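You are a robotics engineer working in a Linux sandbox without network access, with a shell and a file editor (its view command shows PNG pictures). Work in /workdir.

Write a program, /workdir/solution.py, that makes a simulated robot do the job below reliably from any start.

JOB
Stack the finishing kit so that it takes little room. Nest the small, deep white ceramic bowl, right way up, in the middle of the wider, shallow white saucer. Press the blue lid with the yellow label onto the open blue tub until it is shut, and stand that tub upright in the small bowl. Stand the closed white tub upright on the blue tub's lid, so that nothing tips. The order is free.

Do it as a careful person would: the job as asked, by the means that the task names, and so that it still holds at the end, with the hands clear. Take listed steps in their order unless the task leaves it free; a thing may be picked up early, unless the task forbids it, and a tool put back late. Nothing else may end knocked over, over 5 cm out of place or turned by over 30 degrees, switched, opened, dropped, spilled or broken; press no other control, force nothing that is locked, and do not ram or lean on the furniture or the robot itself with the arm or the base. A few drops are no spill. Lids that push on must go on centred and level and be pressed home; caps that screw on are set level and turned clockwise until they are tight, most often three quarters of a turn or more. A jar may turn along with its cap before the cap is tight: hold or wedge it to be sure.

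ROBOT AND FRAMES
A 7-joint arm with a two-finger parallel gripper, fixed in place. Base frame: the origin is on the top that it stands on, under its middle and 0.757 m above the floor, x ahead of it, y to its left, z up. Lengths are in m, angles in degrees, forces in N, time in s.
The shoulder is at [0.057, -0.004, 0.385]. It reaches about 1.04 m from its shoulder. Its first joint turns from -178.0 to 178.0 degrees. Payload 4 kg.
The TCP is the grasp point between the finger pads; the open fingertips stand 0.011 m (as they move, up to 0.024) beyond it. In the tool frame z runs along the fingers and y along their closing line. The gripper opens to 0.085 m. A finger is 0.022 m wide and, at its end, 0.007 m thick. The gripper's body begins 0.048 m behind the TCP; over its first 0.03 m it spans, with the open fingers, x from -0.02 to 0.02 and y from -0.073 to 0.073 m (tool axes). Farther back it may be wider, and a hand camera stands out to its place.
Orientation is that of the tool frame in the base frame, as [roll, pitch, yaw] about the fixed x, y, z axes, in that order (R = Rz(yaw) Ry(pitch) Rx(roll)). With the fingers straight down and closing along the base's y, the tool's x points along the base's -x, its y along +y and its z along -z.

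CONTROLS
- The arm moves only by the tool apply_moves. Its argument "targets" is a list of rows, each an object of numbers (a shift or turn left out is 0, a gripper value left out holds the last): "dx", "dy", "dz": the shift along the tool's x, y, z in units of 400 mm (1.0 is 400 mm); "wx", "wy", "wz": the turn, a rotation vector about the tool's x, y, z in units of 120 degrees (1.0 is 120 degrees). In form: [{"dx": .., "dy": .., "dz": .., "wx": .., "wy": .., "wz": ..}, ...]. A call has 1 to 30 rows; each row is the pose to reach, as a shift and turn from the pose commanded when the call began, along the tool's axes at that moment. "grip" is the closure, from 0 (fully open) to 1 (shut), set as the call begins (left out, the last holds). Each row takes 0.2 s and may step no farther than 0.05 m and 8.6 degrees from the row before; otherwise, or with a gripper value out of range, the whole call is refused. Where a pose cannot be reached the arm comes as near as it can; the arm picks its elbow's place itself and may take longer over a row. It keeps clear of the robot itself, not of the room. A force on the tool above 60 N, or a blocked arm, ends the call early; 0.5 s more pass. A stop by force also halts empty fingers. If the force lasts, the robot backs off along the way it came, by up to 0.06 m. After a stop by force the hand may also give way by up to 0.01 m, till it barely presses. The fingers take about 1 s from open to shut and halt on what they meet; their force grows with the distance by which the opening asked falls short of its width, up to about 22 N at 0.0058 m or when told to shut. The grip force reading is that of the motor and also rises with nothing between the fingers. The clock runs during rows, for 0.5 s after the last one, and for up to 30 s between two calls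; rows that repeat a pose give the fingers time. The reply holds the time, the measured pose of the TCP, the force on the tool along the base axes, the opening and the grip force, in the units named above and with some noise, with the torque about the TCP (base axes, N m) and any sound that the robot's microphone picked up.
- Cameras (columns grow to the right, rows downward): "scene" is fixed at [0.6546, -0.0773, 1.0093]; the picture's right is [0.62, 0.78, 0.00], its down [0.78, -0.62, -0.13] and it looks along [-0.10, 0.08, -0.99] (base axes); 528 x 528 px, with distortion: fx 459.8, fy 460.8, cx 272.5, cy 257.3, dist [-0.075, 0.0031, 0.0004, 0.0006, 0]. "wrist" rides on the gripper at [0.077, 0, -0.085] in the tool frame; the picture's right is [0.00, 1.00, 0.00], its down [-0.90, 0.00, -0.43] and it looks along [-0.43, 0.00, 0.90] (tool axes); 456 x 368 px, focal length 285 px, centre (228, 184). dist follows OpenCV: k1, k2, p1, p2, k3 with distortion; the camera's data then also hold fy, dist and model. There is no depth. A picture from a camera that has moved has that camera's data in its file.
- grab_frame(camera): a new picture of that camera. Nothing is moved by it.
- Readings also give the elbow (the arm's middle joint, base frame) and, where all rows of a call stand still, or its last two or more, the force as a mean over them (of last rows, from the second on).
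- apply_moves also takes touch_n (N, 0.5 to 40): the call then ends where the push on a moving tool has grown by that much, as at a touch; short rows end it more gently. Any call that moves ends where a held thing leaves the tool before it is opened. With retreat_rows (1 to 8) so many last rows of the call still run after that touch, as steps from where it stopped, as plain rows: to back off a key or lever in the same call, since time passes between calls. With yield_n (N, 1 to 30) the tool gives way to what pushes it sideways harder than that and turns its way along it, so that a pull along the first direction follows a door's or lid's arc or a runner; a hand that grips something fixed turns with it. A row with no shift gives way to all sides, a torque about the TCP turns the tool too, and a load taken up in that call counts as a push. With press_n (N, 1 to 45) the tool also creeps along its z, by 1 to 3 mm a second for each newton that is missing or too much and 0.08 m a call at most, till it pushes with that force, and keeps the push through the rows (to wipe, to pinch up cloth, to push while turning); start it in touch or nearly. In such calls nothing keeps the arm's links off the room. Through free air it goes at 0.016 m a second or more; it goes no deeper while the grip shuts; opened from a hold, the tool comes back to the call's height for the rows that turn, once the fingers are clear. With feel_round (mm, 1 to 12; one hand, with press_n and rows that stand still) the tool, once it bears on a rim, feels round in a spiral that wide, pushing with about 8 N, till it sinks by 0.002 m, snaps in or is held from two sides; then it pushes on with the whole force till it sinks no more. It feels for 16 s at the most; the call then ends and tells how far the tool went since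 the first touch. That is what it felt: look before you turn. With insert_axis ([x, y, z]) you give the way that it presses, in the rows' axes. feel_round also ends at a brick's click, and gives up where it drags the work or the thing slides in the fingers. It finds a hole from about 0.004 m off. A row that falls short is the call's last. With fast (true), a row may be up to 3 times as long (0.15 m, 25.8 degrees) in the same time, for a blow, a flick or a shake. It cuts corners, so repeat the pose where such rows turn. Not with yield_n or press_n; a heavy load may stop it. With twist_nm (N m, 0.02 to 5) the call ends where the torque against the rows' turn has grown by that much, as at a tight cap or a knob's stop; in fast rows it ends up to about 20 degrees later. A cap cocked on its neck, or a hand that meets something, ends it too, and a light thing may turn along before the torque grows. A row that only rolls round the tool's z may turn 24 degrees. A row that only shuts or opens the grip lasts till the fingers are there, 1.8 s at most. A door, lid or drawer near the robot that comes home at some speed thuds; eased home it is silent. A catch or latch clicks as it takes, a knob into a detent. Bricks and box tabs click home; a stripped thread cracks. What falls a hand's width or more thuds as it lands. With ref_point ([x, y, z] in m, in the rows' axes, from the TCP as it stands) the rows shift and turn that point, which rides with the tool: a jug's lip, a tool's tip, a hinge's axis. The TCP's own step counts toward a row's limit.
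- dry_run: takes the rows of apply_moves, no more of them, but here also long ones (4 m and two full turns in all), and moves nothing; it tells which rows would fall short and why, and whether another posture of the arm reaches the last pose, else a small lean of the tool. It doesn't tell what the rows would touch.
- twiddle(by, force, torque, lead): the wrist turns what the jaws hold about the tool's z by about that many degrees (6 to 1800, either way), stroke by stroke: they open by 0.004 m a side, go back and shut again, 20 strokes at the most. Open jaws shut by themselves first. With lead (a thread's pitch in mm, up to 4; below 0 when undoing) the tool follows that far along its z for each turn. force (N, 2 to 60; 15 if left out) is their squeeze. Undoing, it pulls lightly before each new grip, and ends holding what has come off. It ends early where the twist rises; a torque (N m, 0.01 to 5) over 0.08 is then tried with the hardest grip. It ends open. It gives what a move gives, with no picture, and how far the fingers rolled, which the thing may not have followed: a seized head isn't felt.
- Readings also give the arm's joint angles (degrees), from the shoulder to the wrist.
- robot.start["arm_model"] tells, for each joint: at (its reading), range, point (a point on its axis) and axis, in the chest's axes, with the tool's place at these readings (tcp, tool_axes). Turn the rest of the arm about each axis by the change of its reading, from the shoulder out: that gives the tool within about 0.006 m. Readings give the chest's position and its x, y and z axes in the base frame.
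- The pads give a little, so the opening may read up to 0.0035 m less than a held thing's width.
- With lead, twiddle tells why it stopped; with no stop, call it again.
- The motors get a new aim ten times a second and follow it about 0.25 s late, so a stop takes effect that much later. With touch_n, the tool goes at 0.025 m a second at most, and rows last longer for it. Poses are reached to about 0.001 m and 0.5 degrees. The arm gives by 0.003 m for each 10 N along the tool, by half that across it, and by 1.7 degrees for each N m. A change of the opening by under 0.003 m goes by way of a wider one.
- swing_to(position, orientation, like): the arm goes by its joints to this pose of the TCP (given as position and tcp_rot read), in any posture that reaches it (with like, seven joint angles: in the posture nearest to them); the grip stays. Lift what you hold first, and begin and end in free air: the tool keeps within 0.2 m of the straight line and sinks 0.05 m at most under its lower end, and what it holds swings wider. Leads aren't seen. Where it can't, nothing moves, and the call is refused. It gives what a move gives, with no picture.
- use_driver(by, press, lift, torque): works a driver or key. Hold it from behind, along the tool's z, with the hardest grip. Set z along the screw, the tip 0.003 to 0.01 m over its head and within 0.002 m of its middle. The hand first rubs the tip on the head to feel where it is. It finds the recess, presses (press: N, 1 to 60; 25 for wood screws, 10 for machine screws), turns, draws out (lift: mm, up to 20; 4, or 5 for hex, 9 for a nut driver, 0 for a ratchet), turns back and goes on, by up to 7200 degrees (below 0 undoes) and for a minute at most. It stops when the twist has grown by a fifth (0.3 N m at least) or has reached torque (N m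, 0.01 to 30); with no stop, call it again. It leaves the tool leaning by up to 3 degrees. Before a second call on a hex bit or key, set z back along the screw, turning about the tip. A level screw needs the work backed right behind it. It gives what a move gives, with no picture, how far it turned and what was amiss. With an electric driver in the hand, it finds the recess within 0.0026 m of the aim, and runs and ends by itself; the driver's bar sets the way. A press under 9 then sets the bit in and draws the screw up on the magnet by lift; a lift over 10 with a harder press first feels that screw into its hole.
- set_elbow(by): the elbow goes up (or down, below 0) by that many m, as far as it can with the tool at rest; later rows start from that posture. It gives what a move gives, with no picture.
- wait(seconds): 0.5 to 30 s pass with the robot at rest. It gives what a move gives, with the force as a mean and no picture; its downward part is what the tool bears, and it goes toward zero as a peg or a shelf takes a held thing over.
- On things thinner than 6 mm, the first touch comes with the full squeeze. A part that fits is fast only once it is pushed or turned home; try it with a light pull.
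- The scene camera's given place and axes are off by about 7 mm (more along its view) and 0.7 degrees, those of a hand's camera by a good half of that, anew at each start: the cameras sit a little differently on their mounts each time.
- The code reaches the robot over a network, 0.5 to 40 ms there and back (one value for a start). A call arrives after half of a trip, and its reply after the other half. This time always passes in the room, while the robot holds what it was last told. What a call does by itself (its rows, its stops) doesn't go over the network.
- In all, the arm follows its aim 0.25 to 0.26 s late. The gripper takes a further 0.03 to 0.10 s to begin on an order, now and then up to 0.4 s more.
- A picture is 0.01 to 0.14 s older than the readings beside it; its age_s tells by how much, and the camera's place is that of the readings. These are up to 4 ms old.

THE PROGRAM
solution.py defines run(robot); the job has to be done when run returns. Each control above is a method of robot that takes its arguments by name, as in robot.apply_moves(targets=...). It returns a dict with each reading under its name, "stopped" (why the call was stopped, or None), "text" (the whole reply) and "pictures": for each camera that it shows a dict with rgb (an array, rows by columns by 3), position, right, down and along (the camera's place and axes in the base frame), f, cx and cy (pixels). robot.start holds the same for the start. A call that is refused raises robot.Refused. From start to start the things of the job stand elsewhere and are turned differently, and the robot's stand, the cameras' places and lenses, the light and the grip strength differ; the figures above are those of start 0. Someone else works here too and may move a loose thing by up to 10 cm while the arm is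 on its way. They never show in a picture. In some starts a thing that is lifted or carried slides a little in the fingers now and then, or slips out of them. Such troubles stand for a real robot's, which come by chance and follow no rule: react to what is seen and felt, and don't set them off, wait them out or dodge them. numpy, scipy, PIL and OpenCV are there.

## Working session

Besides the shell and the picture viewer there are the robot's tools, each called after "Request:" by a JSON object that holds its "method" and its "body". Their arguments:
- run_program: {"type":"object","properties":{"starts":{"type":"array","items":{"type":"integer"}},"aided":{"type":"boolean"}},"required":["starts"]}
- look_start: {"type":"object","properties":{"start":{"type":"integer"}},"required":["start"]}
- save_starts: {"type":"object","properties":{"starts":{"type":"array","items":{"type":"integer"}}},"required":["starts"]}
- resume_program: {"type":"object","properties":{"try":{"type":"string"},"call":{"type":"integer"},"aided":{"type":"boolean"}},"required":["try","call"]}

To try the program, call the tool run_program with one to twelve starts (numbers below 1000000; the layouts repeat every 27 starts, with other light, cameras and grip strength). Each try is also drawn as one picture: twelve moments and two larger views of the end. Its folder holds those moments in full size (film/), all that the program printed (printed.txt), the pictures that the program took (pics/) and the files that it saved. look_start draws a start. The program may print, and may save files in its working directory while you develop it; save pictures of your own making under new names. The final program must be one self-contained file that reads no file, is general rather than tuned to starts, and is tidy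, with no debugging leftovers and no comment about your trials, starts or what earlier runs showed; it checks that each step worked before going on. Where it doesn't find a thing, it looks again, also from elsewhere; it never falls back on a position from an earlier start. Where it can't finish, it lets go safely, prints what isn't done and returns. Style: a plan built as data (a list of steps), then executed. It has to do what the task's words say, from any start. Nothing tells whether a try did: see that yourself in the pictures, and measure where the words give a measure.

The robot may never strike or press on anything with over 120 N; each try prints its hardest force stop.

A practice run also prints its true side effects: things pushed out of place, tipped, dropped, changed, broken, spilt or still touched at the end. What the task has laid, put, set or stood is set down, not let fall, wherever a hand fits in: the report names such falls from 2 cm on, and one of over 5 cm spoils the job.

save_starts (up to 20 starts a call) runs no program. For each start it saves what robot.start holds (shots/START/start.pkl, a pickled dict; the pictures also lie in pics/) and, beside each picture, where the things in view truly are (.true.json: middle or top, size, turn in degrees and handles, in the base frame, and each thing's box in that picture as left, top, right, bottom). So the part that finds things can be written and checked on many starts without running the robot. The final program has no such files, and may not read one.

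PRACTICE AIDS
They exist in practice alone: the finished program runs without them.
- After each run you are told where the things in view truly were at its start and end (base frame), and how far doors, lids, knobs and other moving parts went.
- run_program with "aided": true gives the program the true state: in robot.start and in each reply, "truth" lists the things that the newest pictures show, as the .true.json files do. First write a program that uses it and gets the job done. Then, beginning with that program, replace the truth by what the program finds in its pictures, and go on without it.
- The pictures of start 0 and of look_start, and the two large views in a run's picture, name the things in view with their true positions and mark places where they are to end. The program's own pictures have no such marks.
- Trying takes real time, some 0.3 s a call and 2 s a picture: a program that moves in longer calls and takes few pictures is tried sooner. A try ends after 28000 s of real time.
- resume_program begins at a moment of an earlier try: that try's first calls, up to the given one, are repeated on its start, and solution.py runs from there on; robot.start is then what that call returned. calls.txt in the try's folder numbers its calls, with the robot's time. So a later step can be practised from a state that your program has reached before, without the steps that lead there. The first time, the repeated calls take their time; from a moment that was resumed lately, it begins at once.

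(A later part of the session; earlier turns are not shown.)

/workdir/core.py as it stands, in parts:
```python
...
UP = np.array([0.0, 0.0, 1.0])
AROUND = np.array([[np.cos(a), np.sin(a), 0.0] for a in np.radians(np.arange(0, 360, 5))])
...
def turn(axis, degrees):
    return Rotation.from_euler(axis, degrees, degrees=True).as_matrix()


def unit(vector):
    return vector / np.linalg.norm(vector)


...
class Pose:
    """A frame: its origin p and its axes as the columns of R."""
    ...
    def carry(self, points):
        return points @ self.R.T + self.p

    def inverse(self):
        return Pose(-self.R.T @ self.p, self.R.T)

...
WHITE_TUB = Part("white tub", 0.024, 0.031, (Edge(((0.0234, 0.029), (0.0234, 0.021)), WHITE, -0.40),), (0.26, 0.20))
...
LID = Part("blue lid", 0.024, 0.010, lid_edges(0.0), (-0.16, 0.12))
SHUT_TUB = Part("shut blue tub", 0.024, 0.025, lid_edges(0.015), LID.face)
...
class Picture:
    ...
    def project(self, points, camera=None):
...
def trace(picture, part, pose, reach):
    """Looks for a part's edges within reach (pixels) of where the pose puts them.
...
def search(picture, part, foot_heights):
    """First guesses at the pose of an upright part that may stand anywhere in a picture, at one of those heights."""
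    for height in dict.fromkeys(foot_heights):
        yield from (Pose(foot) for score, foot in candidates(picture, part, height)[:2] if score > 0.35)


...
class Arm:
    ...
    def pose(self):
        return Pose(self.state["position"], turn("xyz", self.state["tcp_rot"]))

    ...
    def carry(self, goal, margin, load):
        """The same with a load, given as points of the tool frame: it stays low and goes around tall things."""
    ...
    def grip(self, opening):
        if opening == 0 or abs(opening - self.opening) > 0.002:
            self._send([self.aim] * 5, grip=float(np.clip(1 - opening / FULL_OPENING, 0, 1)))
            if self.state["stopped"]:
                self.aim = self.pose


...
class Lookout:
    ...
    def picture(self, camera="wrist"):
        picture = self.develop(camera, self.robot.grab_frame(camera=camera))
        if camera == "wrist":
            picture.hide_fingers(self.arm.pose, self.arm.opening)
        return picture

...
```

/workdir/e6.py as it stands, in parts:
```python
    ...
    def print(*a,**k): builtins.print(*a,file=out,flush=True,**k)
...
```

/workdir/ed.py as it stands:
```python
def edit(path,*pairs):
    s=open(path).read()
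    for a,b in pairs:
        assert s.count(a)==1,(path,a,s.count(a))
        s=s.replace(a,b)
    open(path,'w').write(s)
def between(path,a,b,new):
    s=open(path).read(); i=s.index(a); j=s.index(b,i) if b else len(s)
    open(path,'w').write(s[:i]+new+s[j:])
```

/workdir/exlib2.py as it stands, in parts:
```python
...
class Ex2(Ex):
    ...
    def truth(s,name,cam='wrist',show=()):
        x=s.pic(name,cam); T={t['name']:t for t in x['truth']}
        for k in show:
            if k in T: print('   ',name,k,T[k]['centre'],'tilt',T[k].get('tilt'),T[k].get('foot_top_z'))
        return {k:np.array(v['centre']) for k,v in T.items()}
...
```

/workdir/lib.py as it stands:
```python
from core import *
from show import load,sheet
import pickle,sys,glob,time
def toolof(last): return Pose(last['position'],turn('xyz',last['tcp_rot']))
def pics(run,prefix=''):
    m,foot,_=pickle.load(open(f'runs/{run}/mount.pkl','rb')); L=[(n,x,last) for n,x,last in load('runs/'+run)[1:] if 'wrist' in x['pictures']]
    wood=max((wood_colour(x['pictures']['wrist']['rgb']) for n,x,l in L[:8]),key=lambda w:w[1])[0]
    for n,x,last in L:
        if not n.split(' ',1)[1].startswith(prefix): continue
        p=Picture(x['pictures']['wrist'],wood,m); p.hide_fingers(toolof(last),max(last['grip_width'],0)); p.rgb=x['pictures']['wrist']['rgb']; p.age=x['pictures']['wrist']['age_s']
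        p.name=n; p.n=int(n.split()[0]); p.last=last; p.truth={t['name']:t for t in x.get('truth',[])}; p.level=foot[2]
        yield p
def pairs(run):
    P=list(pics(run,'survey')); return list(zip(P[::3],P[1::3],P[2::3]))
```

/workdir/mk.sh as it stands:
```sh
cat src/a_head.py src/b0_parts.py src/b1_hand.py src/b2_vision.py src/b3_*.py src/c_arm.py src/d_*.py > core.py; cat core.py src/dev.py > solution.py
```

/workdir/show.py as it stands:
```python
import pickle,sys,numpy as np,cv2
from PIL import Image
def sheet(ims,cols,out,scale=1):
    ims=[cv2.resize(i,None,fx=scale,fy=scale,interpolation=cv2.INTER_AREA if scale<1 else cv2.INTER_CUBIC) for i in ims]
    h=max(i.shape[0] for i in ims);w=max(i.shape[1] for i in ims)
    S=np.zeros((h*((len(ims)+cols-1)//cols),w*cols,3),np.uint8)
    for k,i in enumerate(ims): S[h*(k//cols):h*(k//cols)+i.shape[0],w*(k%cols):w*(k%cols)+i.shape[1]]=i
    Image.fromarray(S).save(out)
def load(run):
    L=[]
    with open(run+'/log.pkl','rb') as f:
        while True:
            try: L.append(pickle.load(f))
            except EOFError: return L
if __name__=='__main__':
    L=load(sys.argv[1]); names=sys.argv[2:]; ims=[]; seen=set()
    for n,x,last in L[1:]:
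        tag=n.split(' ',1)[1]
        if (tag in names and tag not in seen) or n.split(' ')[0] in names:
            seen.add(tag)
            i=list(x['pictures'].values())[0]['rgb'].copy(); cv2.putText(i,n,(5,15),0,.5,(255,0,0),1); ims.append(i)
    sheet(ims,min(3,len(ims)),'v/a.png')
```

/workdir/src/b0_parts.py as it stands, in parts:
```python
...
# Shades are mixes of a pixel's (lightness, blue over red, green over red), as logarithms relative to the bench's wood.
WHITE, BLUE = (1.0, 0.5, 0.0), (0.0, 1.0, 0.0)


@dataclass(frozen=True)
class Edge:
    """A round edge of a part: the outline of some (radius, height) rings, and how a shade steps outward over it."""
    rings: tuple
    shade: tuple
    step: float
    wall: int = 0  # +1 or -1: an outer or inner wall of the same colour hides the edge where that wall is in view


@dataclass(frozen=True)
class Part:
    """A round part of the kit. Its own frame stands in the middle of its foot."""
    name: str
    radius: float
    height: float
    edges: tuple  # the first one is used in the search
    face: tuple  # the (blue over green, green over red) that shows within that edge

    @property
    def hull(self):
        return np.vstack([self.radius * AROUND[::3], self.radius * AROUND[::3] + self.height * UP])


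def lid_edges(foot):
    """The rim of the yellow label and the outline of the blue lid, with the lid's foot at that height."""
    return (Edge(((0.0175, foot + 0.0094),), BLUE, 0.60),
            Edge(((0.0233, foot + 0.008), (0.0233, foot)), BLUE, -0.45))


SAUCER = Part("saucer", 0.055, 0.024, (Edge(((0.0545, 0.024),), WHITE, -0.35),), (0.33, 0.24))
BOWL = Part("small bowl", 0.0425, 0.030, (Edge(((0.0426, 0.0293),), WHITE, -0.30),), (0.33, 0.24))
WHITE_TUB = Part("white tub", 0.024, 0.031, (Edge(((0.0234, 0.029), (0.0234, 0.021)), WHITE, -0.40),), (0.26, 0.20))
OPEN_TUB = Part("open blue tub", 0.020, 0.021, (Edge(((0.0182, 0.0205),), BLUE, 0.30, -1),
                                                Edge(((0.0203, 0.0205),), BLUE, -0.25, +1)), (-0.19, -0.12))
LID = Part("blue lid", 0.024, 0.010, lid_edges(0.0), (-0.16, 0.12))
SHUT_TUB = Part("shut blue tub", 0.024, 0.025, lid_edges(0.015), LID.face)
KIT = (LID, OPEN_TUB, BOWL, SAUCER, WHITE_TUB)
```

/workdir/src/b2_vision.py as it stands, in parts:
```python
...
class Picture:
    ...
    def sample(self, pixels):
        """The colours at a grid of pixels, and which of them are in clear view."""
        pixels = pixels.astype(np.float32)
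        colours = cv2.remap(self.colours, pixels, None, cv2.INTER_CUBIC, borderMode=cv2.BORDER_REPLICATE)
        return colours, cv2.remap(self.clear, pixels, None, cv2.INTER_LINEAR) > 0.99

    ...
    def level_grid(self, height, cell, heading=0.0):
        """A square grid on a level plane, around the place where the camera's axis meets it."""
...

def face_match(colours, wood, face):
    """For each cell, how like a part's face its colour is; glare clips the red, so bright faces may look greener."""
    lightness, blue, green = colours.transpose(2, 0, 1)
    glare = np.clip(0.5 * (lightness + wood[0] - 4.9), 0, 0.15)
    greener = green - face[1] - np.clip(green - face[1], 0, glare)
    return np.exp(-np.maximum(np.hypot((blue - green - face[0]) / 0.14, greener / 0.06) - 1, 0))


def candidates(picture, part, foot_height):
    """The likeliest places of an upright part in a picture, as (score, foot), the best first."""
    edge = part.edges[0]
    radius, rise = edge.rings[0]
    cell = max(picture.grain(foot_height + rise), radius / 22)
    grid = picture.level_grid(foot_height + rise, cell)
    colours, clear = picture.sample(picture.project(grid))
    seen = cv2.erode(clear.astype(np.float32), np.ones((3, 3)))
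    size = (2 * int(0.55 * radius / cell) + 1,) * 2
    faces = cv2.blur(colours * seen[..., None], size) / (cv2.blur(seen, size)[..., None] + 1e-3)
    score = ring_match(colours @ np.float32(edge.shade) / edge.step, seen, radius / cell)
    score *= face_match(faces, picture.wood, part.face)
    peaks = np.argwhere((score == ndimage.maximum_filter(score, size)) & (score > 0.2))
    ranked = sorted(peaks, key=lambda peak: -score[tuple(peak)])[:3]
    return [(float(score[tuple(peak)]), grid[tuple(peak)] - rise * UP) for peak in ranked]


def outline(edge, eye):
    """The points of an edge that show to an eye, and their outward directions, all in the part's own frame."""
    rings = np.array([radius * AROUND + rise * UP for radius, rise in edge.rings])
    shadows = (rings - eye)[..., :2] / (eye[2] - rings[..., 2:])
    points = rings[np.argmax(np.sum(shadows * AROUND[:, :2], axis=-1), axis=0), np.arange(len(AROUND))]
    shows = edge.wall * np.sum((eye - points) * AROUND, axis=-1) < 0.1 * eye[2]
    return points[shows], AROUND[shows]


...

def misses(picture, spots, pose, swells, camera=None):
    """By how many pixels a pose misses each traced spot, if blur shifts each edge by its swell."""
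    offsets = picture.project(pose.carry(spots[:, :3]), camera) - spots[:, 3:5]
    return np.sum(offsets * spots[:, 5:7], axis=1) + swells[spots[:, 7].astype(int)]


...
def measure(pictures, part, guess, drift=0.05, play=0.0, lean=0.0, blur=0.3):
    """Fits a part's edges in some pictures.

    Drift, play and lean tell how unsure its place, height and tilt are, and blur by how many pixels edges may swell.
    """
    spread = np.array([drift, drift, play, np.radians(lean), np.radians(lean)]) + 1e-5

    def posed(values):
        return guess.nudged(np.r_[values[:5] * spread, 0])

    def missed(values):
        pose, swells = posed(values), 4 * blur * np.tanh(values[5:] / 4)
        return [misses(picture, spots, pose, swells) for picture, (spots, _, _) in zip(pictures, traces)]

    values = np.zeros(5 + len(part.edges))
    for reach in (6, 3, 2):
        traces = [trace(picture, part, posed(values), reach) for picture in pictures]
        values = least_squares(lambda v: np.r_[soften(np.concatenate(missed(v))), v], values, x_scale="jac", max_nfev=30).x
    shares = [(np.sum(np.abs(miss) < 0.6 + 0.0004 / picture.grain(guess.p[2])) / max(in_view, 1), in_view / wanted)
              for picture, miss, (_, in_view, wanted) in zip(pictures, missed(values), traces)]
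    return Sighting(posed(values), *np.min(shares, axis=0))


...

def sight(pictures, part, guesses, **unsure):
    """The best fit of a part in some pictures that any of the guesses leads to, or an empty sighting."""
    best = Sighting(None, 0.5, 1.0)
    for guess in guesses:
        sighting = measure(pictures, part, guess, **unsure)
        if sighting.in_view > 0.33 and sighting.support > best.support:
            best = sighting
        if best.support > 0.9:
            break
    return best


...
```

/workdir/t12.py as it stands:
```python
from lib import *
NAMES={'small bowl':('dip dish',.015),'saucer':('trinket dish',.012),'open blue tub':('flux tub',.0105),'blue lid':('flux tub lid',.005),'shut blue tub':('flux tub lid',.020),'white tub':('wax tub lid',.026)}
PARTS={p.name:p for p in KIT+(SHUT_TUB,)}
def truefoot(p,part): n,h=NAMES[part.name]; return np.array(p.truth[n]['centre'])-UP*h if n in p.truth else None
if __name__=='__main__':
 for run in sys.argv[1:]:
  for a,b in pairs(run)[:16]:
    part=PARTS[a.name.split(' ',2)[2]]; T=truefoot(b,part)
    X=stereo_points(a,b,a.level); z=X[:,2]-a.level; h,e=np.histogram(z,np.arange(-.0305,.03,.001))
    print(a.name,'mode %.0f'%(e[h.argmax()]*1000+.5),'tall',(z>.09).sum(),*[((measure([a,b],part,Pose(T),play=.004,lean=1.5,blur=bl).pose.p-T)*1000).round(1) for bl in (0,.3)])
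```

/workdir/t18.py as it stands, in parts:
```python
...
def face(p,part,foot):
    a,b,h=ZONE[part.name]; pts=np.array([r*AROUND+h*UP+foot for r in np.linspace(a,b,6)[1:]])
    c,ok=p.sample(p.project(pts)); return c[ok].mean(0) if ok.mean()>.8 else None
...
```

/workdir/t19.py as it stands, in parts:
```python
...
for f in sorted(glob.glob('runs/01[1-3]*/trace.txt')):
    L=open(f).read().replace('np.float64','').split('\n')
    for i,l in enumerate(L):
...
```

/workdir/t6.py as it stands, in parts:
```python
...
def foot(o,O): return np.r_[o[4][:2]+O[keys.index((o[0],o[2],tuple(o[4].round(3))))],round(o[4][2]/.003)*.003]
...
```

```bash
cd /workdir && cat > t24.py <<'E'
import re,glob,numpy as np,sys
for f in sorted(glob.glob('runs/0[0-9][0-9]*/trace.txt')):
    if f<'runs/010': continue
    L=open(f).read().split('\n'); grip=None; part=''
    for i,l in enumerate(L):
        m=re.search(r'GRIP (.*) lean (\d+)',l)
        if m: part=m[1]+' lean '+m[2]
        m=re.match(r'(\d+) apply t([\d.]+) (\[.*?\])',l)
        if not m: continue
        if "'grip': 1.0" in l: grip=(float(m[2]),np.array(eval(m[3])))
        if 'held thing left' in l:
            p=np.array(eval(m[3])); print(f[5:-10],m[1],part,'dt %.1f'%(float(m[2])-grip[0]),'moved %.0f'%(np.linalg.norm((p-grip[1])[:2])*1000),'up %.0f'%((p-grip[1])[2]*1000),re.search(r'row \d+',l)[0])
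E
python3 t24.py; sed 's/np.float64//g; s/   # //' runs/014_start124/out.txt | cut -c1-220 | grep -E "peek|held|PRINT|STRESS|CARRY" | head -20
```

```text
011_start18 54 small bowl lean 63 dt 4.4 moved 1 up 56 row 8
011_start18 91 small bowl lean 60 dt 4.8 moved 1 up 80 row 9
011_start18 381 small bowl lean 63 dt 8.6 moved 200 up 226 row 13
011_start2 40 small bowl lean 36 dt 5.8 moved 105 up 37 row 9
011_start2 127 shut blue tub lean 6 dt 4.3 moved 1 up 30 row 5
012_start18 156 white tub lean 6 dt 6.7 moved 140 up 20 row 12
012_start7 144 shut blue tub lean 30 dt 7.4 moved 157 up 26 row 14
013_start112 45 small bowl lean 54 dt 6.0 moved 138 up 14 row 13
013_start113 45 small bowl lean 42 dt 5.2 moved 104 up 15 row 12
013_start118 84 blue lid lean 3 dt 9.2 moved 1 up 38 row 8
013_start123 48 small bowl lean 30 dt 11.9 moved 89 up 39 row 11
014_start124 150 shut blue tub lean 0 dt 8.0 moved 183 up 20 row 15
014_start128 46 small bowl lean 33 dt 7.3 moved 204 up 32 row 16
47 CARRY z [71.5, 59.9, 58.2, 58.2, 58.2, 58.7, 58.8, 59.2, 59.6, 74.6, 84.1, 87.0, 90.3, 91.6] bend -116.9
48 w peek small bowl NONE [(0.88, 0.6), (0.17, 0.58), (0.2, 0.57), (0.1, 0.56), (0.07, 0.56), (0.27, 0.51), (0.26, 0.54)]
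48 PRINT Trying again: the small bowl has shifted in the fingers.
50 CARRY z [87.2, 90.9, 87.2, 85.6, 82.7, 59.8, 59.4, 59.4, 58.9, 58.9, 58.4, 58.3, 58.4, 72.3] bend 116.9
78 CARRY z [66.0, 58.1, 58.1, 58.1, 56.7, 56.7, 56.7, 59.4, 79.6, 81.9, 86.6, 87.2, 87.2, 85.5] bend 0.0
79 w peek small bowl [573.0, -59.9, 42.5] tilt 2.5 err [-0.2, 1.8, -0.5] tt 0 [(0.96, 0.62), (1.0, 0.64)]
79 peek find_again saucer [624.6, -67.2, 0.1] tilt 0.0 err [-0.4, 0.8, 0.1] tt 0 [(1.0, 0.58)]
79 held [-0.9, -0.5, 0.7] turned [-2.5 -0.4 -0. ] err [0.0, 2.2, -1.1] tt 0
113 CARRY z [37.4, 39.4, 44.4, 46.4, 56.2] bend 52.6
114 w peek blue lid [610.1, 219.0, 34.5] tilt 0.6 err [0.0, 1.0, -0.5] tt 0 [(0.94, 0.91), (0.91, 0.9)]
114 peek find_again open blue tub [657.9, 239.3, 0.1] tilt 0.0 err [-0.1, 1.3, -0.4] tt 0 [(0.95, 1.0)]
114 held [-0.3, -0.3, -0.0] turned [-0.2 -0.2 -0. ] err [0.3, 1.1, -0.2] tt 0
150 PRINT Trying again: a move ended early (stopped in row 15: the held thing left the tool; the commanded pose is now the measured one).
183 CARRY z [76.5, 77.8, 65.8, 58.3, 54.9, 54.9, 52.4, 73.5, 90.4] bend -76.4
184 w peek shut blue tub [573.2, -65.5, 55.0] tilt 0.7 err [-0.1, 1.4, 0.0] tt 0 [(0.84, 0.9), (0.84, 0.9), (0.84, 0.9), (0.84, 0.9), (0.2, 0.94)]
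184 peek find_again small bowl [625.2, -72.4, 8.1] tilt 0.0 err [0.2, 1.6, 0.1] tt 0 [(1.0, 0.88)]
184 held [-0.3, -0.2, -0.3] turned [-0.  -0.5 -0. ] err [0.1, 1.4, 0.4] tt 0
219 CARRY z [62.2, 64.6, 58.1, 57.6, 84.1] bend -0.0
219 STRESS drop white tub -0.033 [548.5, -53.7, 58.4]
221 PRINT Trying again: stress drop.
```

```bash
cd /workdir && grep -E "^(4[1-9]|5[0-3]) " runs/014_start124/trace.txt | cut -c1-120; grep -E "^(8[3-9]) " runs/013_start118/trace.txt | cut -c1-220;  python3 show.py runs/014_start124 44 48; python3 - <<'E'
from lib import *
for p in pics('014_start124',''):
    if 43<p.n<49: print(p.name,p.truth.get('dip dish'))
E
```

```text
41 pic wrist relook small bowl
42 apply t89.2 [0.9599, -0.0447, 0.0434] F [0.3, 0.0, -0.9] w 0.0049 {'grip': 1.0} q [-5, 90, -35, 22, 60, 36, -13] 
43 pic wrist relook small bowl
44 apply t91.5 [0.9599, -0.045, 0.055] F [-0.2, 0.5, -0.7] w 0.0049  q [-5, 89, -35, 23, 59, 37, -13] 
45 apply t93.5 [0.9599, -0.0455, 0.0708] F [-0.1, -0.7, 0.0] w 0.0027  q [-6, 87, -35, 24, 59, 38, -13] 
46 apply t100.0 [0.5742, -0.0151, 0.0889] F [0.3, -0.7, -0.6] w 0.0027  q [1, 52, -12, 125, 135, 42, -143] 
47 apply t101.4 [0.5711, -0.0175, 0.0874] F [0.4, -0.1, -1.2] w 0.0027  q [0, 53, -13, 125, 136, 43, -143] 
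48 pic wrist peek saucer
49 apply t109.9 [0.9575, -0.04, 0.072] F [0.3, 0.4, -0.3] w 0.0027  q [-5, 86, -33, 27, 59, 37, -15] 
50 apply t112.0 [0.9601, -0.0444, 0.0717] F [0.2, 0.2, -1.6] w 0.0027  q [-5, 87, -33, 25, 58, 37, -13] 
51 apply t114.7 [0.9603, -0.0446, 0.0508] F [0.1, -0.7, -0.5] w 0.0027 {'touch_n': 2} q [-5, 89, -33, 23, 58, 36, -13] [
52 apply t116.5 [0.9601, -0.0448, 0.0516] F [-0.1, 0.5, -0.1] w 0.018 {'grip': 0.79} q [-5, 89, -33, 23, 58, 36, -12] 
53 apply t119.6 [0.9602, -0.0446, 0.1121] F [0.2, 0.3, 0.2] w 0.018  q [-6, 83, -33, 27, 56, 39, -12] 
83 pic wrist peek open blue tub
84 apply t151.7 [0.6712, 0.1682, 0.0622] F [-1.1, 0.3, 0.1] w 0.0001  q [-2, 70, -41, 65, 46, 56, -5] ['stopped in row 8: the held thing left the tool; the commanded pose is now the measured one']
85 apply t153.8 [0.6712, 0.1682, 0.0623] F [-0.3, 0.0, 0.0] w 0.0537 {'grip': 0.37} q [-2, 70, -41, 65, 46, 56, -5] 
86 apply t157.0 [0.6709, 0.1685, 0.1221] F [-1.5, -0.4, -0.6] w 0.0537  q [-3, 65, -42, 64, 43, 61, -4] 
87 apply t159.3 [0.6306, 0.1817, 0.2307] F [0.7, 0.3, -0.4] w 0.0537  q [-5, 42, -38, 93, 46, 37, -39] 
88 apply t161.3 [0.6306, 0.1817, 0.2307] F [0.2, -0.4, 0.2] w 0.085 {'grip': 0.0} q [-5, 42, -38, 93, 46, 37, -39] 
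89 pic wrist survey blue lid
48 peek saucer {'name': 'dip dish', 'centre': [0.568, -0.061, 0.049], 'size': [0.085, 0.083, 0.03], 'yaw': 46.0, 'tilt': 6, 'foot_top_z': [0.028, 0.069]}
```

View /workdir/v/a.png

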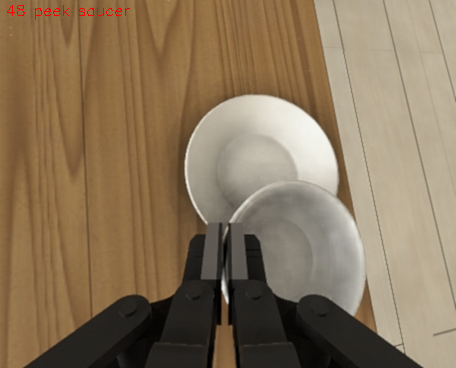

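```bash
cd /workdir && cat > t25.py <<'E'
from t12 import *
ims=[]
for run,part in (('014_start118',WHITE_TUB),('014_start125',SHUT_TUB),('014_start127',SHUT_TUB),('014_start129',LID),('014_start128',WHITE_TUB),('014_start124',WHITE_TUB)):
    n=[int(l.split()[1]) for l in open(f'runs/{run}/out.txt') if 'STRESS' in l][-1]
    p=[v[0] for v in pairs(run) if v[0].n>n][0]; t=p.truth[NAMES[part.name][0]]; print(run,p.name,t)
    u,v=p.project(np.array(t['centre'])).astype(int); im=np.pad(p.rgb,((70,70),(70,70),(0,0)))[v:v+140,u:u+140]; ims.append(im)
sheet(ims,3,'v/a.png',3)
L=load('runs/014_start118'); print([ (j) for j in L[0][1]['arm_model']['range']])
E
python3 t25.py
```

```text
014_start118 159 survey white tub {'name': 'wax tub lid', 'centre': [0.579, -0.042, 0.024], 'size': [0.048, 0.048, 0.01], 'yaw': 51.0, 'tilt': 77, 'foot_top_z': [-0.005, 0.053]}
014_start125 152 survey shut blue tub {'name': 'flux tub lid', 'centre': [0.661, -0.013, 0.042], 'size': [0.048, 0.048, 0.01], 'yaw': -59.0, 'tilt': 53, 'foot_top_z': [0.012, 0.071]}
014_start127 152 survey shut blue tub {'name': 'flux tub lid', 'centre': [0.534, 0.107, 0.005], 'size': [0.048, 0.048, 0.01], 'yaw': 95.0, 'tilt': 180, 'foot_top_z': [0.0, 0.01]}
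014_start129 108 survey blue lid {'name': 'flux tub lid', 'centre': [0.776, 0.151, 0.005], 'size': [0.048, 0.048, 0.01], 'yaw': -147.0, 'tilt': 180, 'foot_top_z': [0.0, 0.01]}
014_start128 221 survey white tub {'name': 'wax tub lid', 'centre': [0.676, -0.073, 0.067], 'size': [0.048, 0.048, 0.01], 'yaw': 30.0, 'tilt': 0, 'foot_top_z': [0.062, 0.072]}
014_start124 226 survey white tub {'name': 'wax tub lid', 'centre': [0.549, -0.055, 0.026], 'size': [0.048, 0.048, 0.01], 'yaw': -6.0, 'tilt': 0, 'foot_top_z': [0.022, 0.031]}
[[-175.0, 175.0], [-126.0, 126.0], [-175.0, 175.0], [2.0, 145.0], [-175.0, 175.0], [-117.0, 117.0], [-175.0, 175.0]]
```

View /workdir/v/a.png

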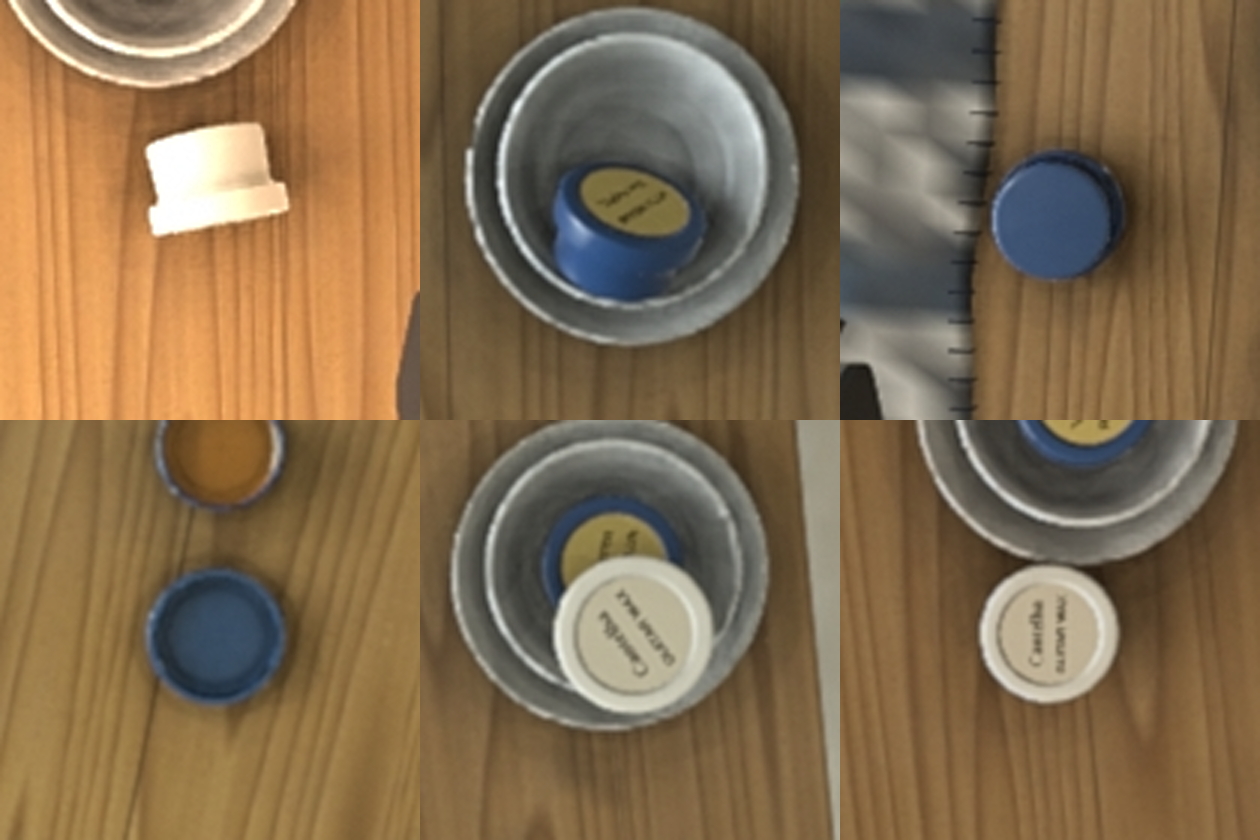

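```bash
cd /workdir && python3 - <<'E'
from ed import *
between('src/b0_parts.py','@dataclass(frozen=True)\nclass Edge',None,'''@dataclass(frozen=True)
class Edge:
    """The outline of a ring (one height) or of a drum (its bottom and top), and how a shade steps outward over it."""
    radius: float
    heights: tuple
    shade: tuple
    step: float
    wall: int = 0  # +1 or -1: an outer or inner wall of the same colour hides a ring where that wall is in view

    @property
    def points(self):
        return np.vstack([self.radius * AROUND + height * UP for height in self.heights])


@dataclass(frozen=True)
class Part:
    """A round part of the kit. Its own frame stands in the middle of its foot; hues are (blue, green) as in hues()."""
    name: str
    radius: float
    height: float
    edges: tuple  # the first one is used in the search
    face: tuple  # the hue that shows within that edge
    body: tuple = ()  # the drum under its lid, which shows well only when it is toppled
    skin: tuple = ()  # the hue that it then shows

    @property
    def hull(self):
        return np.vstack([self.radius * AROUND[::3], self.radius * AROUND[::3] + self.height * UP])

    @property
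    def drums(self):
        return [edge for edge in self.edges + self.body if len(edge.heights) == 2]


def lid_edges(foot):
    """The rim of the yellow label and the outline of the blue lid, with the lid's foot at that height."""
    return Edge(0.0175, (foot + 0.0094,), BLUE, 0.60), Edge(0.0233, (foot, foot + 0.008), BLUE, -0.45)


CHINA, IVORY, YELLOW, AMBER, NAVY = (0.33, 0.24), (0.28, 0.21), (-0.16, 0.12), (-0.19, -0.12), (0.72, 0.65)
SAUCER = Part("saucer", 0.055, 0.024, (Edge(0.0545, (0.024,), WHITE, -0.35),), CHINA)
BOWL = Part("small bowl", 0.0425, 0.030, (Edge(0.0426, (0.0293,), WHITE, -0.30),), CHINA)
OPEN_TUB = Part("open blue tub", 0.020, 0.021,
                (Edge(0.0182, (0.0205,), BLUE, 0.30, -1), Edge(0.0203, (0.0205,), BLUE, -0.25, +1)), AMBER)
LID = Part("blue lid", 0.024, 0.010, lid_edges(0.0), YELLOW, skin=NAVY)
SHUT_TUB = Part("shut blue tub", 0.024, 0.025, lid_edges(0.015), YELLOW,
                body=(Edge(0.020, (0.001, 0.015), BLUE, -0.45),), skin=NAVY)
WHITE_TUB = Part("white tub", 0.024, 0.031, (Edge(0.0234, (0.021, 0.029), WHITE, -0.40),), IVORY,
                 body=(Edge(0.020, (0.001, 0.021), WHITE, -0.40),), skin=IVORY)
KIT = (LID, OPEN_TUB, BOWL, SAUCER, WHITE_TUB)

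''')
edit('src/b0_parts.py',('''Its own frame stands in the middle of its foot; hues are (blue, green) as in hues()."""''','''Its own frame stands in the middle of its foot."""'''),
('''WHITE, BLUE = (1.0, 0.5, 0.0), (0.0, 1.0, 0.0)
''','''WHITE, BLUE = (1.0, 0.5, 0.0), (0.0, 1.0, 0.0)
# Hues are its (blue over green, green over red) in the same terms.
CHINA, IVORY, YELLOW, AMBER, NAVY = (0.33, 0.24), (0.28, 0.21), (-0.16, 0.12), (-0.19, -0.12), (0.72, 0.65)
'''),('''CHINA, IVORY, YELLOW, AMBER, NAVY = (0.33, 0.24), (0.28, 0.21), (-0.16, 0.12), (-0.19, -0.12), (0.72, 0.65)
SAUCER''','SAUCER'))
between('src/b2_vision.py','def outline(','def misses(','''def blocked(drum, points, eye):
    """Which of the lines of sight through some points pass through a drum as well."""
    rays = points - eye
    ends = np.sort([(height - eye[2]) / (rays[:, 2] + 1e-9) for height in drum.heights], axis=0)
    nearest = np.clip(-rays[:, :2] @ eye[:2] / np.sum(rays[:, :2] ** 2, axis=1), *ends)
    return np.linalg.norm(eye[:2] + nearest[:, None] * rays[:, :2], axis=1) < drum.radius + 0.0005


def outline(part, edge, eye):
    """The points of an edge that show to an eye, and the edge's direction at each, all in the part's own frame."""
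    points, along = edge.points, np.tile(np.cross(UP, AROUND), (len(edge.heights), 1))
    facing = AROUND @ eye - edge.radius
    if len(edge.heights) == 1:
        shows = (edge.wall * facing < 0.1 * eye[2]) & (unit(eye - edge.heights[0] * UP)[2] > 0.3)
        return points[shows], along[shows]
    bottom, top = edge.heights
    shows = np.r_[(facing > 0) != (eye[2] < bottom), (facing > 0) != (eye[2] > top)]
    flanks = [edge.radius * outward + height * UP for outward in AROUND[(facing > 0) != np.roll(facing > 0, 1)]
              for height in np.arange(bottom + 0.001, top, 0.002) if abs(unit(eye)[2]) < 0.8]
    points, along = np.vstack([points[shows], *flanks]), np.vstack([along[shows], *[UP] * len(flanks)])
    for other in part.drums:
        if other is not edge:
            clear = ~blocked(other, points, eye)
            points, along = points[clear], along[clear]
    return points, along


def trace(picture, part, pose, reach):
    """Looks for a part's edges within reach (pixels) of where the pose puts them.

    Gives, for each spot found, its point on the part, its pixel, the pixel direction across the edge and the edge's
    number, and then how many spots were in view and how many were looked for.
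    """
    spots, in_view, wanted = [np.zeros((0, 8))], 0, 0
    offsets = np.arange(-reach - 1, reach + 1.01, 0.25)
    for number, edge in enumerate(part.edges + (part.body if pose.tilt > TOPPLED else ())):
        points, along = outline(part, edge, pose.inverse().carry(picture.camera.p))
        if len(points) == 0:
            continue
        pixels, middle = (picture.project(pose.carry(where)) for where in (points, np.mean(edge.heights) * UP))
        across = (picture.project(pose.carry(points + 1e-4 * along)) - pixels) @ [[0, 1], [-1, 0]]
        across /= np.copysign(np.linalg.norm(across, axis=1), np.sum(across * (pixels - middle), axis=1))[:, None]
        colours, clear = picture.sample(pixels[:, None] + offsets[:, None] * across[:, None])
        shade = colours @ np.float32(edge.shade) / edge.step
        steps = ndimage.gaussian_filter1d(shade[:, 8:] - shade[:, :-8], 1.5, axis=1)
        best = np.argmax(np.minimum(steps, 1.5 + 0.2 * steps) - 0.3 * (offsets[4:-4] / reach) ** 2, axis=1)
        best = np.clip(best, 1, steps.shape[1] - 2)
        before, peak, after = (steps[np.arange(len(best)), best + k] for k in (-1, 0, 1))
        fine = np.clip(0.5 * (after - before) / np.maximum(2 * peak - before - after, 1e-6), -3, 3)
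        place = pixels + (offsets[4:-4][best] + 0.25 * fine)[:, None] * across
        visible = clear[:, len(offsets) // 2 - 6:len(offsets) // 2 + 7].all(axis=1)
        found = visible & (peak > 0.3) & (np.abs(fine) < 3)
        spots.append(np.column_stack([points, place, across, np.full(len(points), number)])[found])
        in_view, wanted = in_view + visible.sum(), wanted + len(points)
    return np.vstack(spots), in_view, max(wanted, 1)


''')
edit('src/b2_vision.py',
('    radius, rise = edge.rings[0]\n','    radius, rise = edge.radius, edge.heights[-1]\n'),
('np.zeros(5 + len(part.edges))','np.zeros(5 + len(part.edges + part.body))'),
('def sight(','''def toppled(picture, part, level):
    """Guesses at the pose of a part that may lie any way up, from how its shadow would fit the patches of its hue."""
    cell, middle = 0.002, part.height / 2 * UP
    grid = picture.level_grid(level + 0.02, cell)
    colours, clear = picture.sample(picture.project(grid))
    like = hue_match(cv2.blur(colours, (2, 2)), picture.wood, part.skin, 1 + 2 * part.skin[1] ** 2) * clear
    guesses = []
    for tilt, heading in [(180, 0), *itertools.product((45, 80, 130), range(0, 360, 20))]:
        axes, inside = turn("z", heading) @ turn("y", tilt), np.zeros((41, 41), np.float32)
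        for drum in part.drums:
            shadow = ((drum.points - middle) @ axes.T)[:, :2] / cell + 20
            cv2.fillConvexPoly(inside, cv2.convexHull(np.round(shadow).astype(np.int32)), 1)
        around = cv2.dilate(inside, np.ones((5, 5))) - inside
        score = cv2.filter2D(like, -1, inside / inside.sum() - around / around.sum())
        guesses.append((score.max(), Pose(grid.reshape(-1, 3)[score.argmax()] - axes @ middle, axes)))
    return [pose for score, pose in sorted(guesses, key=lambda guess: -guess[0])[:10] if score > 0.3]


def sight('''),
('''def face_match(colours, wood, face):
    """For each cell, how like a part's face its colour is; glare clips the red, so bright faces may look greener."""''',
'''def hue_match(colours, wood, hue, latitude=1.0):
    """For each cell, how like a hue its colour is; glare clips the red, so bright things may look greener."""'''),
('''    greener = green - face[1] - np.clip(green - face[1], 0, glare)
    return np.exp(-np.maximum(np.hypot((blue - green - face[0]) / 0.14, greener / 0.06) - 1, 0))''',
'''    greener = green - hue[1] - np.clip(green - hue[1], 0, glare)
    return np.exp(-np.maximum(np.hypot((blue - green - hue[0]) / 0.14, greener / 0.06) / latitude - 1, 0))'''),
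('face_match(faces','hue_match(faces'),
('''@dataclass
class Sighting:''','''TOPPLED = 25  # the tilt from which a part has to be turned upright before it can be used


@dataclass
class Sighting:'''))
E
sh mk.sh; cat > t26.py <<'E'
from t12 import *
CASES=(('014_start118',WHITE_TUB),('014_start125',SHUT_TUB),('014_start127',SHUT_TUB),('014_start129',LID))
for run,part in CASES:
    n=[int(l.split()[1]) for l in open(f'runs/{run}/out.txt') if 'STRESS' in l][-1]
    V=[v for v in pairs(run) if v[0].n>n][:2]
    for v in V:
        p=v[0]; name,h=NAMES[part.name]; t=p.truth[name]
        c,ok=p.sample(p.project(np.array(t['centre'])+np.array([r*AROUND for r in (.004,.01,.016)]))); c=c[ok]
        print(run,p.name,t['tilt'],'hue',np.percentile(c[:,1]-c[:,2],[10,50,90]).round(2),np.percentile(c[:,2],[10,50,90]).round(2))
E
python3 t26.py; python3 - <<'E'
from t12 import *
import os
for run in sorted(os.listdir('runs')):
    if run<'013' : continue
    p=next(pics(run,'survey blue lid')); T=truefoot(p,LID); c,ok=p.sample(p.project(T+.009*UP+np.array([r*AROUND for r in (.0203,.0207)]))); c=c[ok]
    print(run,np.percentile(c[:,1]-c[:,2],[50,90]).round(2),np.percentile(c[:,2],[50,90]).round(2),end=' | ')
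E
```

```text
014_start118 159 survey white tub 77 hue [-0.03  0.32  0.51] [-0.04  0.34  0.36]
014_start118 168 survey white tub 77 hue [-0.02  0.35  0.51] [-0.03  0.34  0.36]
014_start125 152 survey shut blue tub 53 hue [-0.15 -0.09  0.75] [0.09 0.11 0.55]
014_start125 158 survey shut blue tub 53 hue [-0.16 -0.05  0.73] [0.09 0.11 0.55]
014_start127 152 survey shut blue tub 180 hue [0.67 0.69 0.7 ] [0.48 0.5  0.51]
014_start127 161 survey shut blue tub 180 hue [0.67 0.69 0.7 ] [0.48 0.49 0.51]
014_start129 108 survey blue lid 180 hue [0.64 0.7  0.71] [0.44 0.49 0.51]
014_start129 117 survey blue lid 180 hue [0.65 0.69 0.71] [0.44 0.49 0.5 ]
013_start108 [0.67 0.71] [0.47 0.51] | 013_start111 [0.72 0.75] [0.49 0.53] | 013_start112 [0.69 0.72] [0.49 0.54] | 013_start113 [0.72 0.76] [0.52 0.57] | 013_start114 [0.75 0.78] [0.53 0.56] | 013_start116 [0.69 0.72] [0.46 0.5 ] | 013_start117 [0.71 0.75] [0.5  0.53] | 013_start118 [0.68 0.7 ] [0.43 0.49] | 013_start119 [0.71 0.72] [0.52 0.54] | 013_start121 [0.7  0.72] [0.49 0.51] | 013_start122 [0.73 0.74] [0.52 0.54] | 013_start123 [0.72 0.73] [0.5  0.52] | 014_start118 [0.67 0.7 ] [0.43 0.48] | 014_start124 [0.74 0.76] [0.51 0.54] | 014_start125 [0.7  0.73] [0.48 0.53] | 014_start127 [0.69 0.72] [0.48 0.51] | 014_start128 [0.71 0.72] [0.49 0.51] | 014_start129 [0.69 0.72] [0.48 0.51] | 
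```

```bash
cd /workdir && cat mk.sh && wc -l src/* && cat src/a_head.py src/b0_parts.py src/b1_hand.py
```

```text
cat src/a_head.py src/b0_parts.py src/b1_hand.py src/b2_vision.py src/b3_*.py src/c_arm.py src/d_*.py > core.py; cat core.py src/dev.py > solution.py
   80 src/a_head.py
   59 src/b0_parts.py
   72 src/b1_hand.py
  271 src/b2_vision.py
   91 src/b3_relief.py
  149 src/c_arm.py
  136 src/d_0_lookout.py
  176 src/d_1_handler.py
  102 src/d_2_plan.py
   77 src/dev.py
 1213 total
"""Stacks the finishing kit: bowl in saucer, lid on blue tub, blue tub in bowl, white tub on top.

Lengths are in m, angles in degrees and forces in N, in the robot's base frame unless said otherwise.
"""
import contextlib
import itertools
from dataclasses import dataclass

import cv2
import numpy as np
from scipy import ndimage
from scipy.optimize import least_squares
from scipy.spatial.transform import Rotation

UP = np.array([0.0, 0.0, 1.0])
AROUND = np.array([[np.cos(a), np.sin(a), 0.0] for a in np.radians(np.arange(0, 360, 5))])


class Setback(Exception):
    """A step went wrong in a way that a fresh attempt may put right."""


class Impasse(Exception):
    """The job cannot go on."""


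# ---------------------------------------------------------------- geometry

def turn(axis, degrees):
    return Rotation.from_euler(axis, degrees, degrees=True).as_matrix()


def unit(vector):
    return vector / np.linalg.norm(vector)


def apart(a, b):
    """Level distance between two points."""
    return float(np.hypot(a[0] - b[0], a[1] - b[1]))


class Pose:
    """A frame: its origin p and its axes as the columns of R."""

    def __init__(self, p, R=np.eye(3)):
        self.p, self.R = np.array(p, float), np.array(R, float)

    def __matmul__(self, other):
        return Pose(self.carry(other.p), self.R @ other.R)

    def carry(self, points):
        return points @ self.R.T + self.p

    def inverse(self):
        return Pose(-self.R.T @ self.p, self.R.T)

    def shifted(self, shift):
        return Pose(self.p + shift, self.R)

    def nudged(self, change):
        """This frame shifted by change[:3] and turned by the rotation vector change[3:], in its own axes."""
        return self @ Pose(change[:3], Rotation.from_rotvec(change[3:]).as_matrix())

    def headed(self, heading):
        """This frame turned about its own z until its x points toward that heading."""
        z = self.R[:, 2]
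        y = unit(np.cross(z, turn("z", heading)[:, 0]))
        return Pose(self.p, np.column_stack([np.cross(y, z), y, z]))

    def twist_to(self, other):
        return Rotation.from_matrix(self.R.T @ other.R).as_rotvec(degrees=True)

    def toward(self, other, share):
        twist = Rotation.from_rotvec(share * self.twist_to(other), degrees=True)
        return Pose(self.p + share * (other.p - self.p), self.R @ twist.as_matrix())

    @property
    def tilt(self):
        return float(np.degrees(np.arccos(np.clip(self.R[2, 2], -1, 1))))


# ---------------------------------------------------------------- the parts of the kit

# Shades are mixes of a pixel's (lightness, blue over red, green over red), as logarithms relative to the bench's wood.
WHITE, BLUE = (1.0, 0.5, 0.0), (0.0, 1.0, 0.0)
# Hues are its (blue over green, green over red) in the same terms.
CHINA, IVORY, YELLOW, AMBER, NAVY = (0.33, 0.24), (0.28, 0.21), (-0.16, 0.12), (-0.19, -0.12), (0.72, 0.65)


@dataclass(frozen=True)
class Edge:
    """The outline of a ring (one height) or of a drum (its bottom and top), and how a shade steps outward over it."""
    radius: float
    heights: tuple
    shade: tuple
    step: float
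    wall: int = 0  # +1 or -1: an outer or inner wall of the same colour hides a ring where that wall is in view

    @property
    def points(self):
        return np.vstack([self.radius * AROUND + height * UP for height in self.heights])


@dataclass(frozen=True)
class Part:
    """A round part of the kit. Its own frame stands in the middle of its foot."""
    name: str
    radius: float
    height: float
    edges: tuple  # the first one is used in the search
    face: tuple  # the hue that shows within that edge
    body: tuple = ()  # the drum under its lid, which shows well only when it is toppled
    skin: tuple = ()  # the hue that it then shows

    @property
    def hull(self):
        return np.vstack([self.radius * AROUND[::3], self.radius * AROUND[::3] + self.height * UP])

    @property
    def drums(self):
        return [edge for edge in self.edges + self.body if len(edge.heights) == 2]


def lid_edges(foot):
    """The rim of the yellow label and the outline of the blue lid, with the lid's foot at that height."""
    return Edge(0.0175, (foot + 0.0094,), BLUE, 0.60), Edge(0.0233, (foot, foot + 0.008), BLUE, -0.45)


SAUCER = Part("saucer", 0.055, 0.024, (Edge(0.0545, (0.024,), WHITE, -0.35),), CHINA)
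BOWL = Part("small bowl", 0.0425, 0.030, (Edge(0.0426, (0.0293,), WHITE, -0.30),), CHINA)
OPEN_TUB = Part("open blue tub", 0.020, 0.021,
                (Edge(0.0182, (0.0205,), BLUE, 0.30, -1), Edge(0.0203, (0.0205,), BLUE, -0.25, +1)), AMBER)
LID = Part("blue lid", 0.024, 0.010, lid_edges(0.0), YELLOW, skin=NAVY)
SHUT_TUB = Part("shut blue tub", 0.024, 0.025, lid_edges(0.015), YELLOW,
                body=(Edge(0.020, (0.001, 0.015), BLUE, -0.45),), skin=NAVY)
WHITE_TUB = Part("white tub", 0.024, 0.031, (Edge(0.0234, (0.021, 0.029), WHITE, -0.40),), IVORY,
                 body=(Edge(0.020, (0.001, 0.021), WHITE, -0.40),), skin=IVORY)
KIT = (LID, OPEN_TUB, BOWL, SAUCER, WHITE_TUB)


# ---------------------------------------------------------------- the hand

FULL_OPENING = 0.0852
CAMERA = Pose([0.077, 0.0, -0.085], turn("y", -25.5) @ turn("z", 90))


def hand_axes(heading, lean):
    """Fingers down, leaning toward the heading, with the camera on the upper side."""
    return turn("z", heading) @ turn("y", -lean) @ turn("x", 180)


def fingertip(opening):
    """How far the fingertips stand beyond the TCP; they swing on links as they close."""
    return np.sqrt(0.05715 ** 2 - (opening / 2 - 0.006) ** 2) - 0.0328


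def hand_boxes(opening):
    """The hand as boxes in the tool frame, each as its x, y and z range; the fingers come first."""
    tip, pad = fingertip(opening), opening / 2
    finger = [((-0.011, 0.011), (pad, pad + 0.007), (tip - 0.038, tip)),
              ((-0.011, 0.011), (pad, pad + 0.014), (tip - 0.040, tip - 0.007)),
              ((-0.019, 0.019), (pad, pad + 0.020), (tip - 0.056, tip - 0.038)),
              ((-0.016, 0.016), (pad, pad + 0.034), (tip - 0.075, tip - 0.046))]
    mirrored = [(x, (-y[1], -y[0]), z) for x, y, z in finger]
    body = [((-0.020, 0.020), (-0.072, 0.072), (-0.095, -0.055)),
            ((-0.056, -0.030), (-0.024, 0.024), (-0.122, -0.084)),
            ((0.060, 0.099), (-0.016, 0.016), (-0.120, -0.084)),
            ((-0.038, 0.038), (-0.038, 0.038), (-0.150, -0.104)),
            ((-0.046, 0.080), (-0.050, 0.050), (-0.175, -0.137)),
            ((-0.046, 0.046), (-0.046, 0.046), (-0.330, -0.175))]
    return finger + mirrored + body


def hand_points(opening):
    """Points along the edges of the hand's boxes."""
    points = []
    for box in hand_boxes(opening):
        for axis in range(3):
            spans = list(box)
            spans[axis] = np.linspace(*box[axis], 2 + int(np.ptp(box[axis]) / 0.012))
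            points += itertools.product(*spans)
    return np.array(points)


@dataclass(frozen=True)
class Grip:
    """How the pads take hold of a part: across its middle, or on a rim whose wall slopes outward."""
    depth: float  # how far they reach below its top
    band: float  # the height of the band that they bear on
    width: float  # the opening when it is held
    wide: float  # the opening with which they come and go
    rim: float = 0.0
    slope: float = 0.0
    sway: float = 1.0  # by how many degrees it may be expected to tilt between the pads

    @property
    def slippage(self):
        """How freely a held part may seem to slide and tilt; it slides down far sooner than aside."""
        return dict(drift=0.0003 * self.sway, play=0.004, lean=self.sway, blur=0)

    def poses(self, part, lean):
        """The tool's poses in the part's own frame that centre the pads on it at that lean."""
        axes, tip = hand_axes(0, lean), fingertip(self.width)
        across, along = np.meshgrid(np.linspace(-0.011, 0.011, 45), np.linspace(tip - 0.0375, tip, 76))
        pad = np.outer(across, axes[:, 0]) + np.outer(along, axes[:, 2])
        top = pad[:, 2].min() + self.depth
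        bearing = pad[(pad[:, 2] < top) & (pad[:, 2] > top - self.band)]
        tool = Pose([-bearing[:, 0].mean(), 0, -top], axes)
        return [Pose([0, side * self.rim, part.height], turn("x", -side * self.slope)) @ tool
                for side in ((1, -1) if self.rim else (1,))]
```

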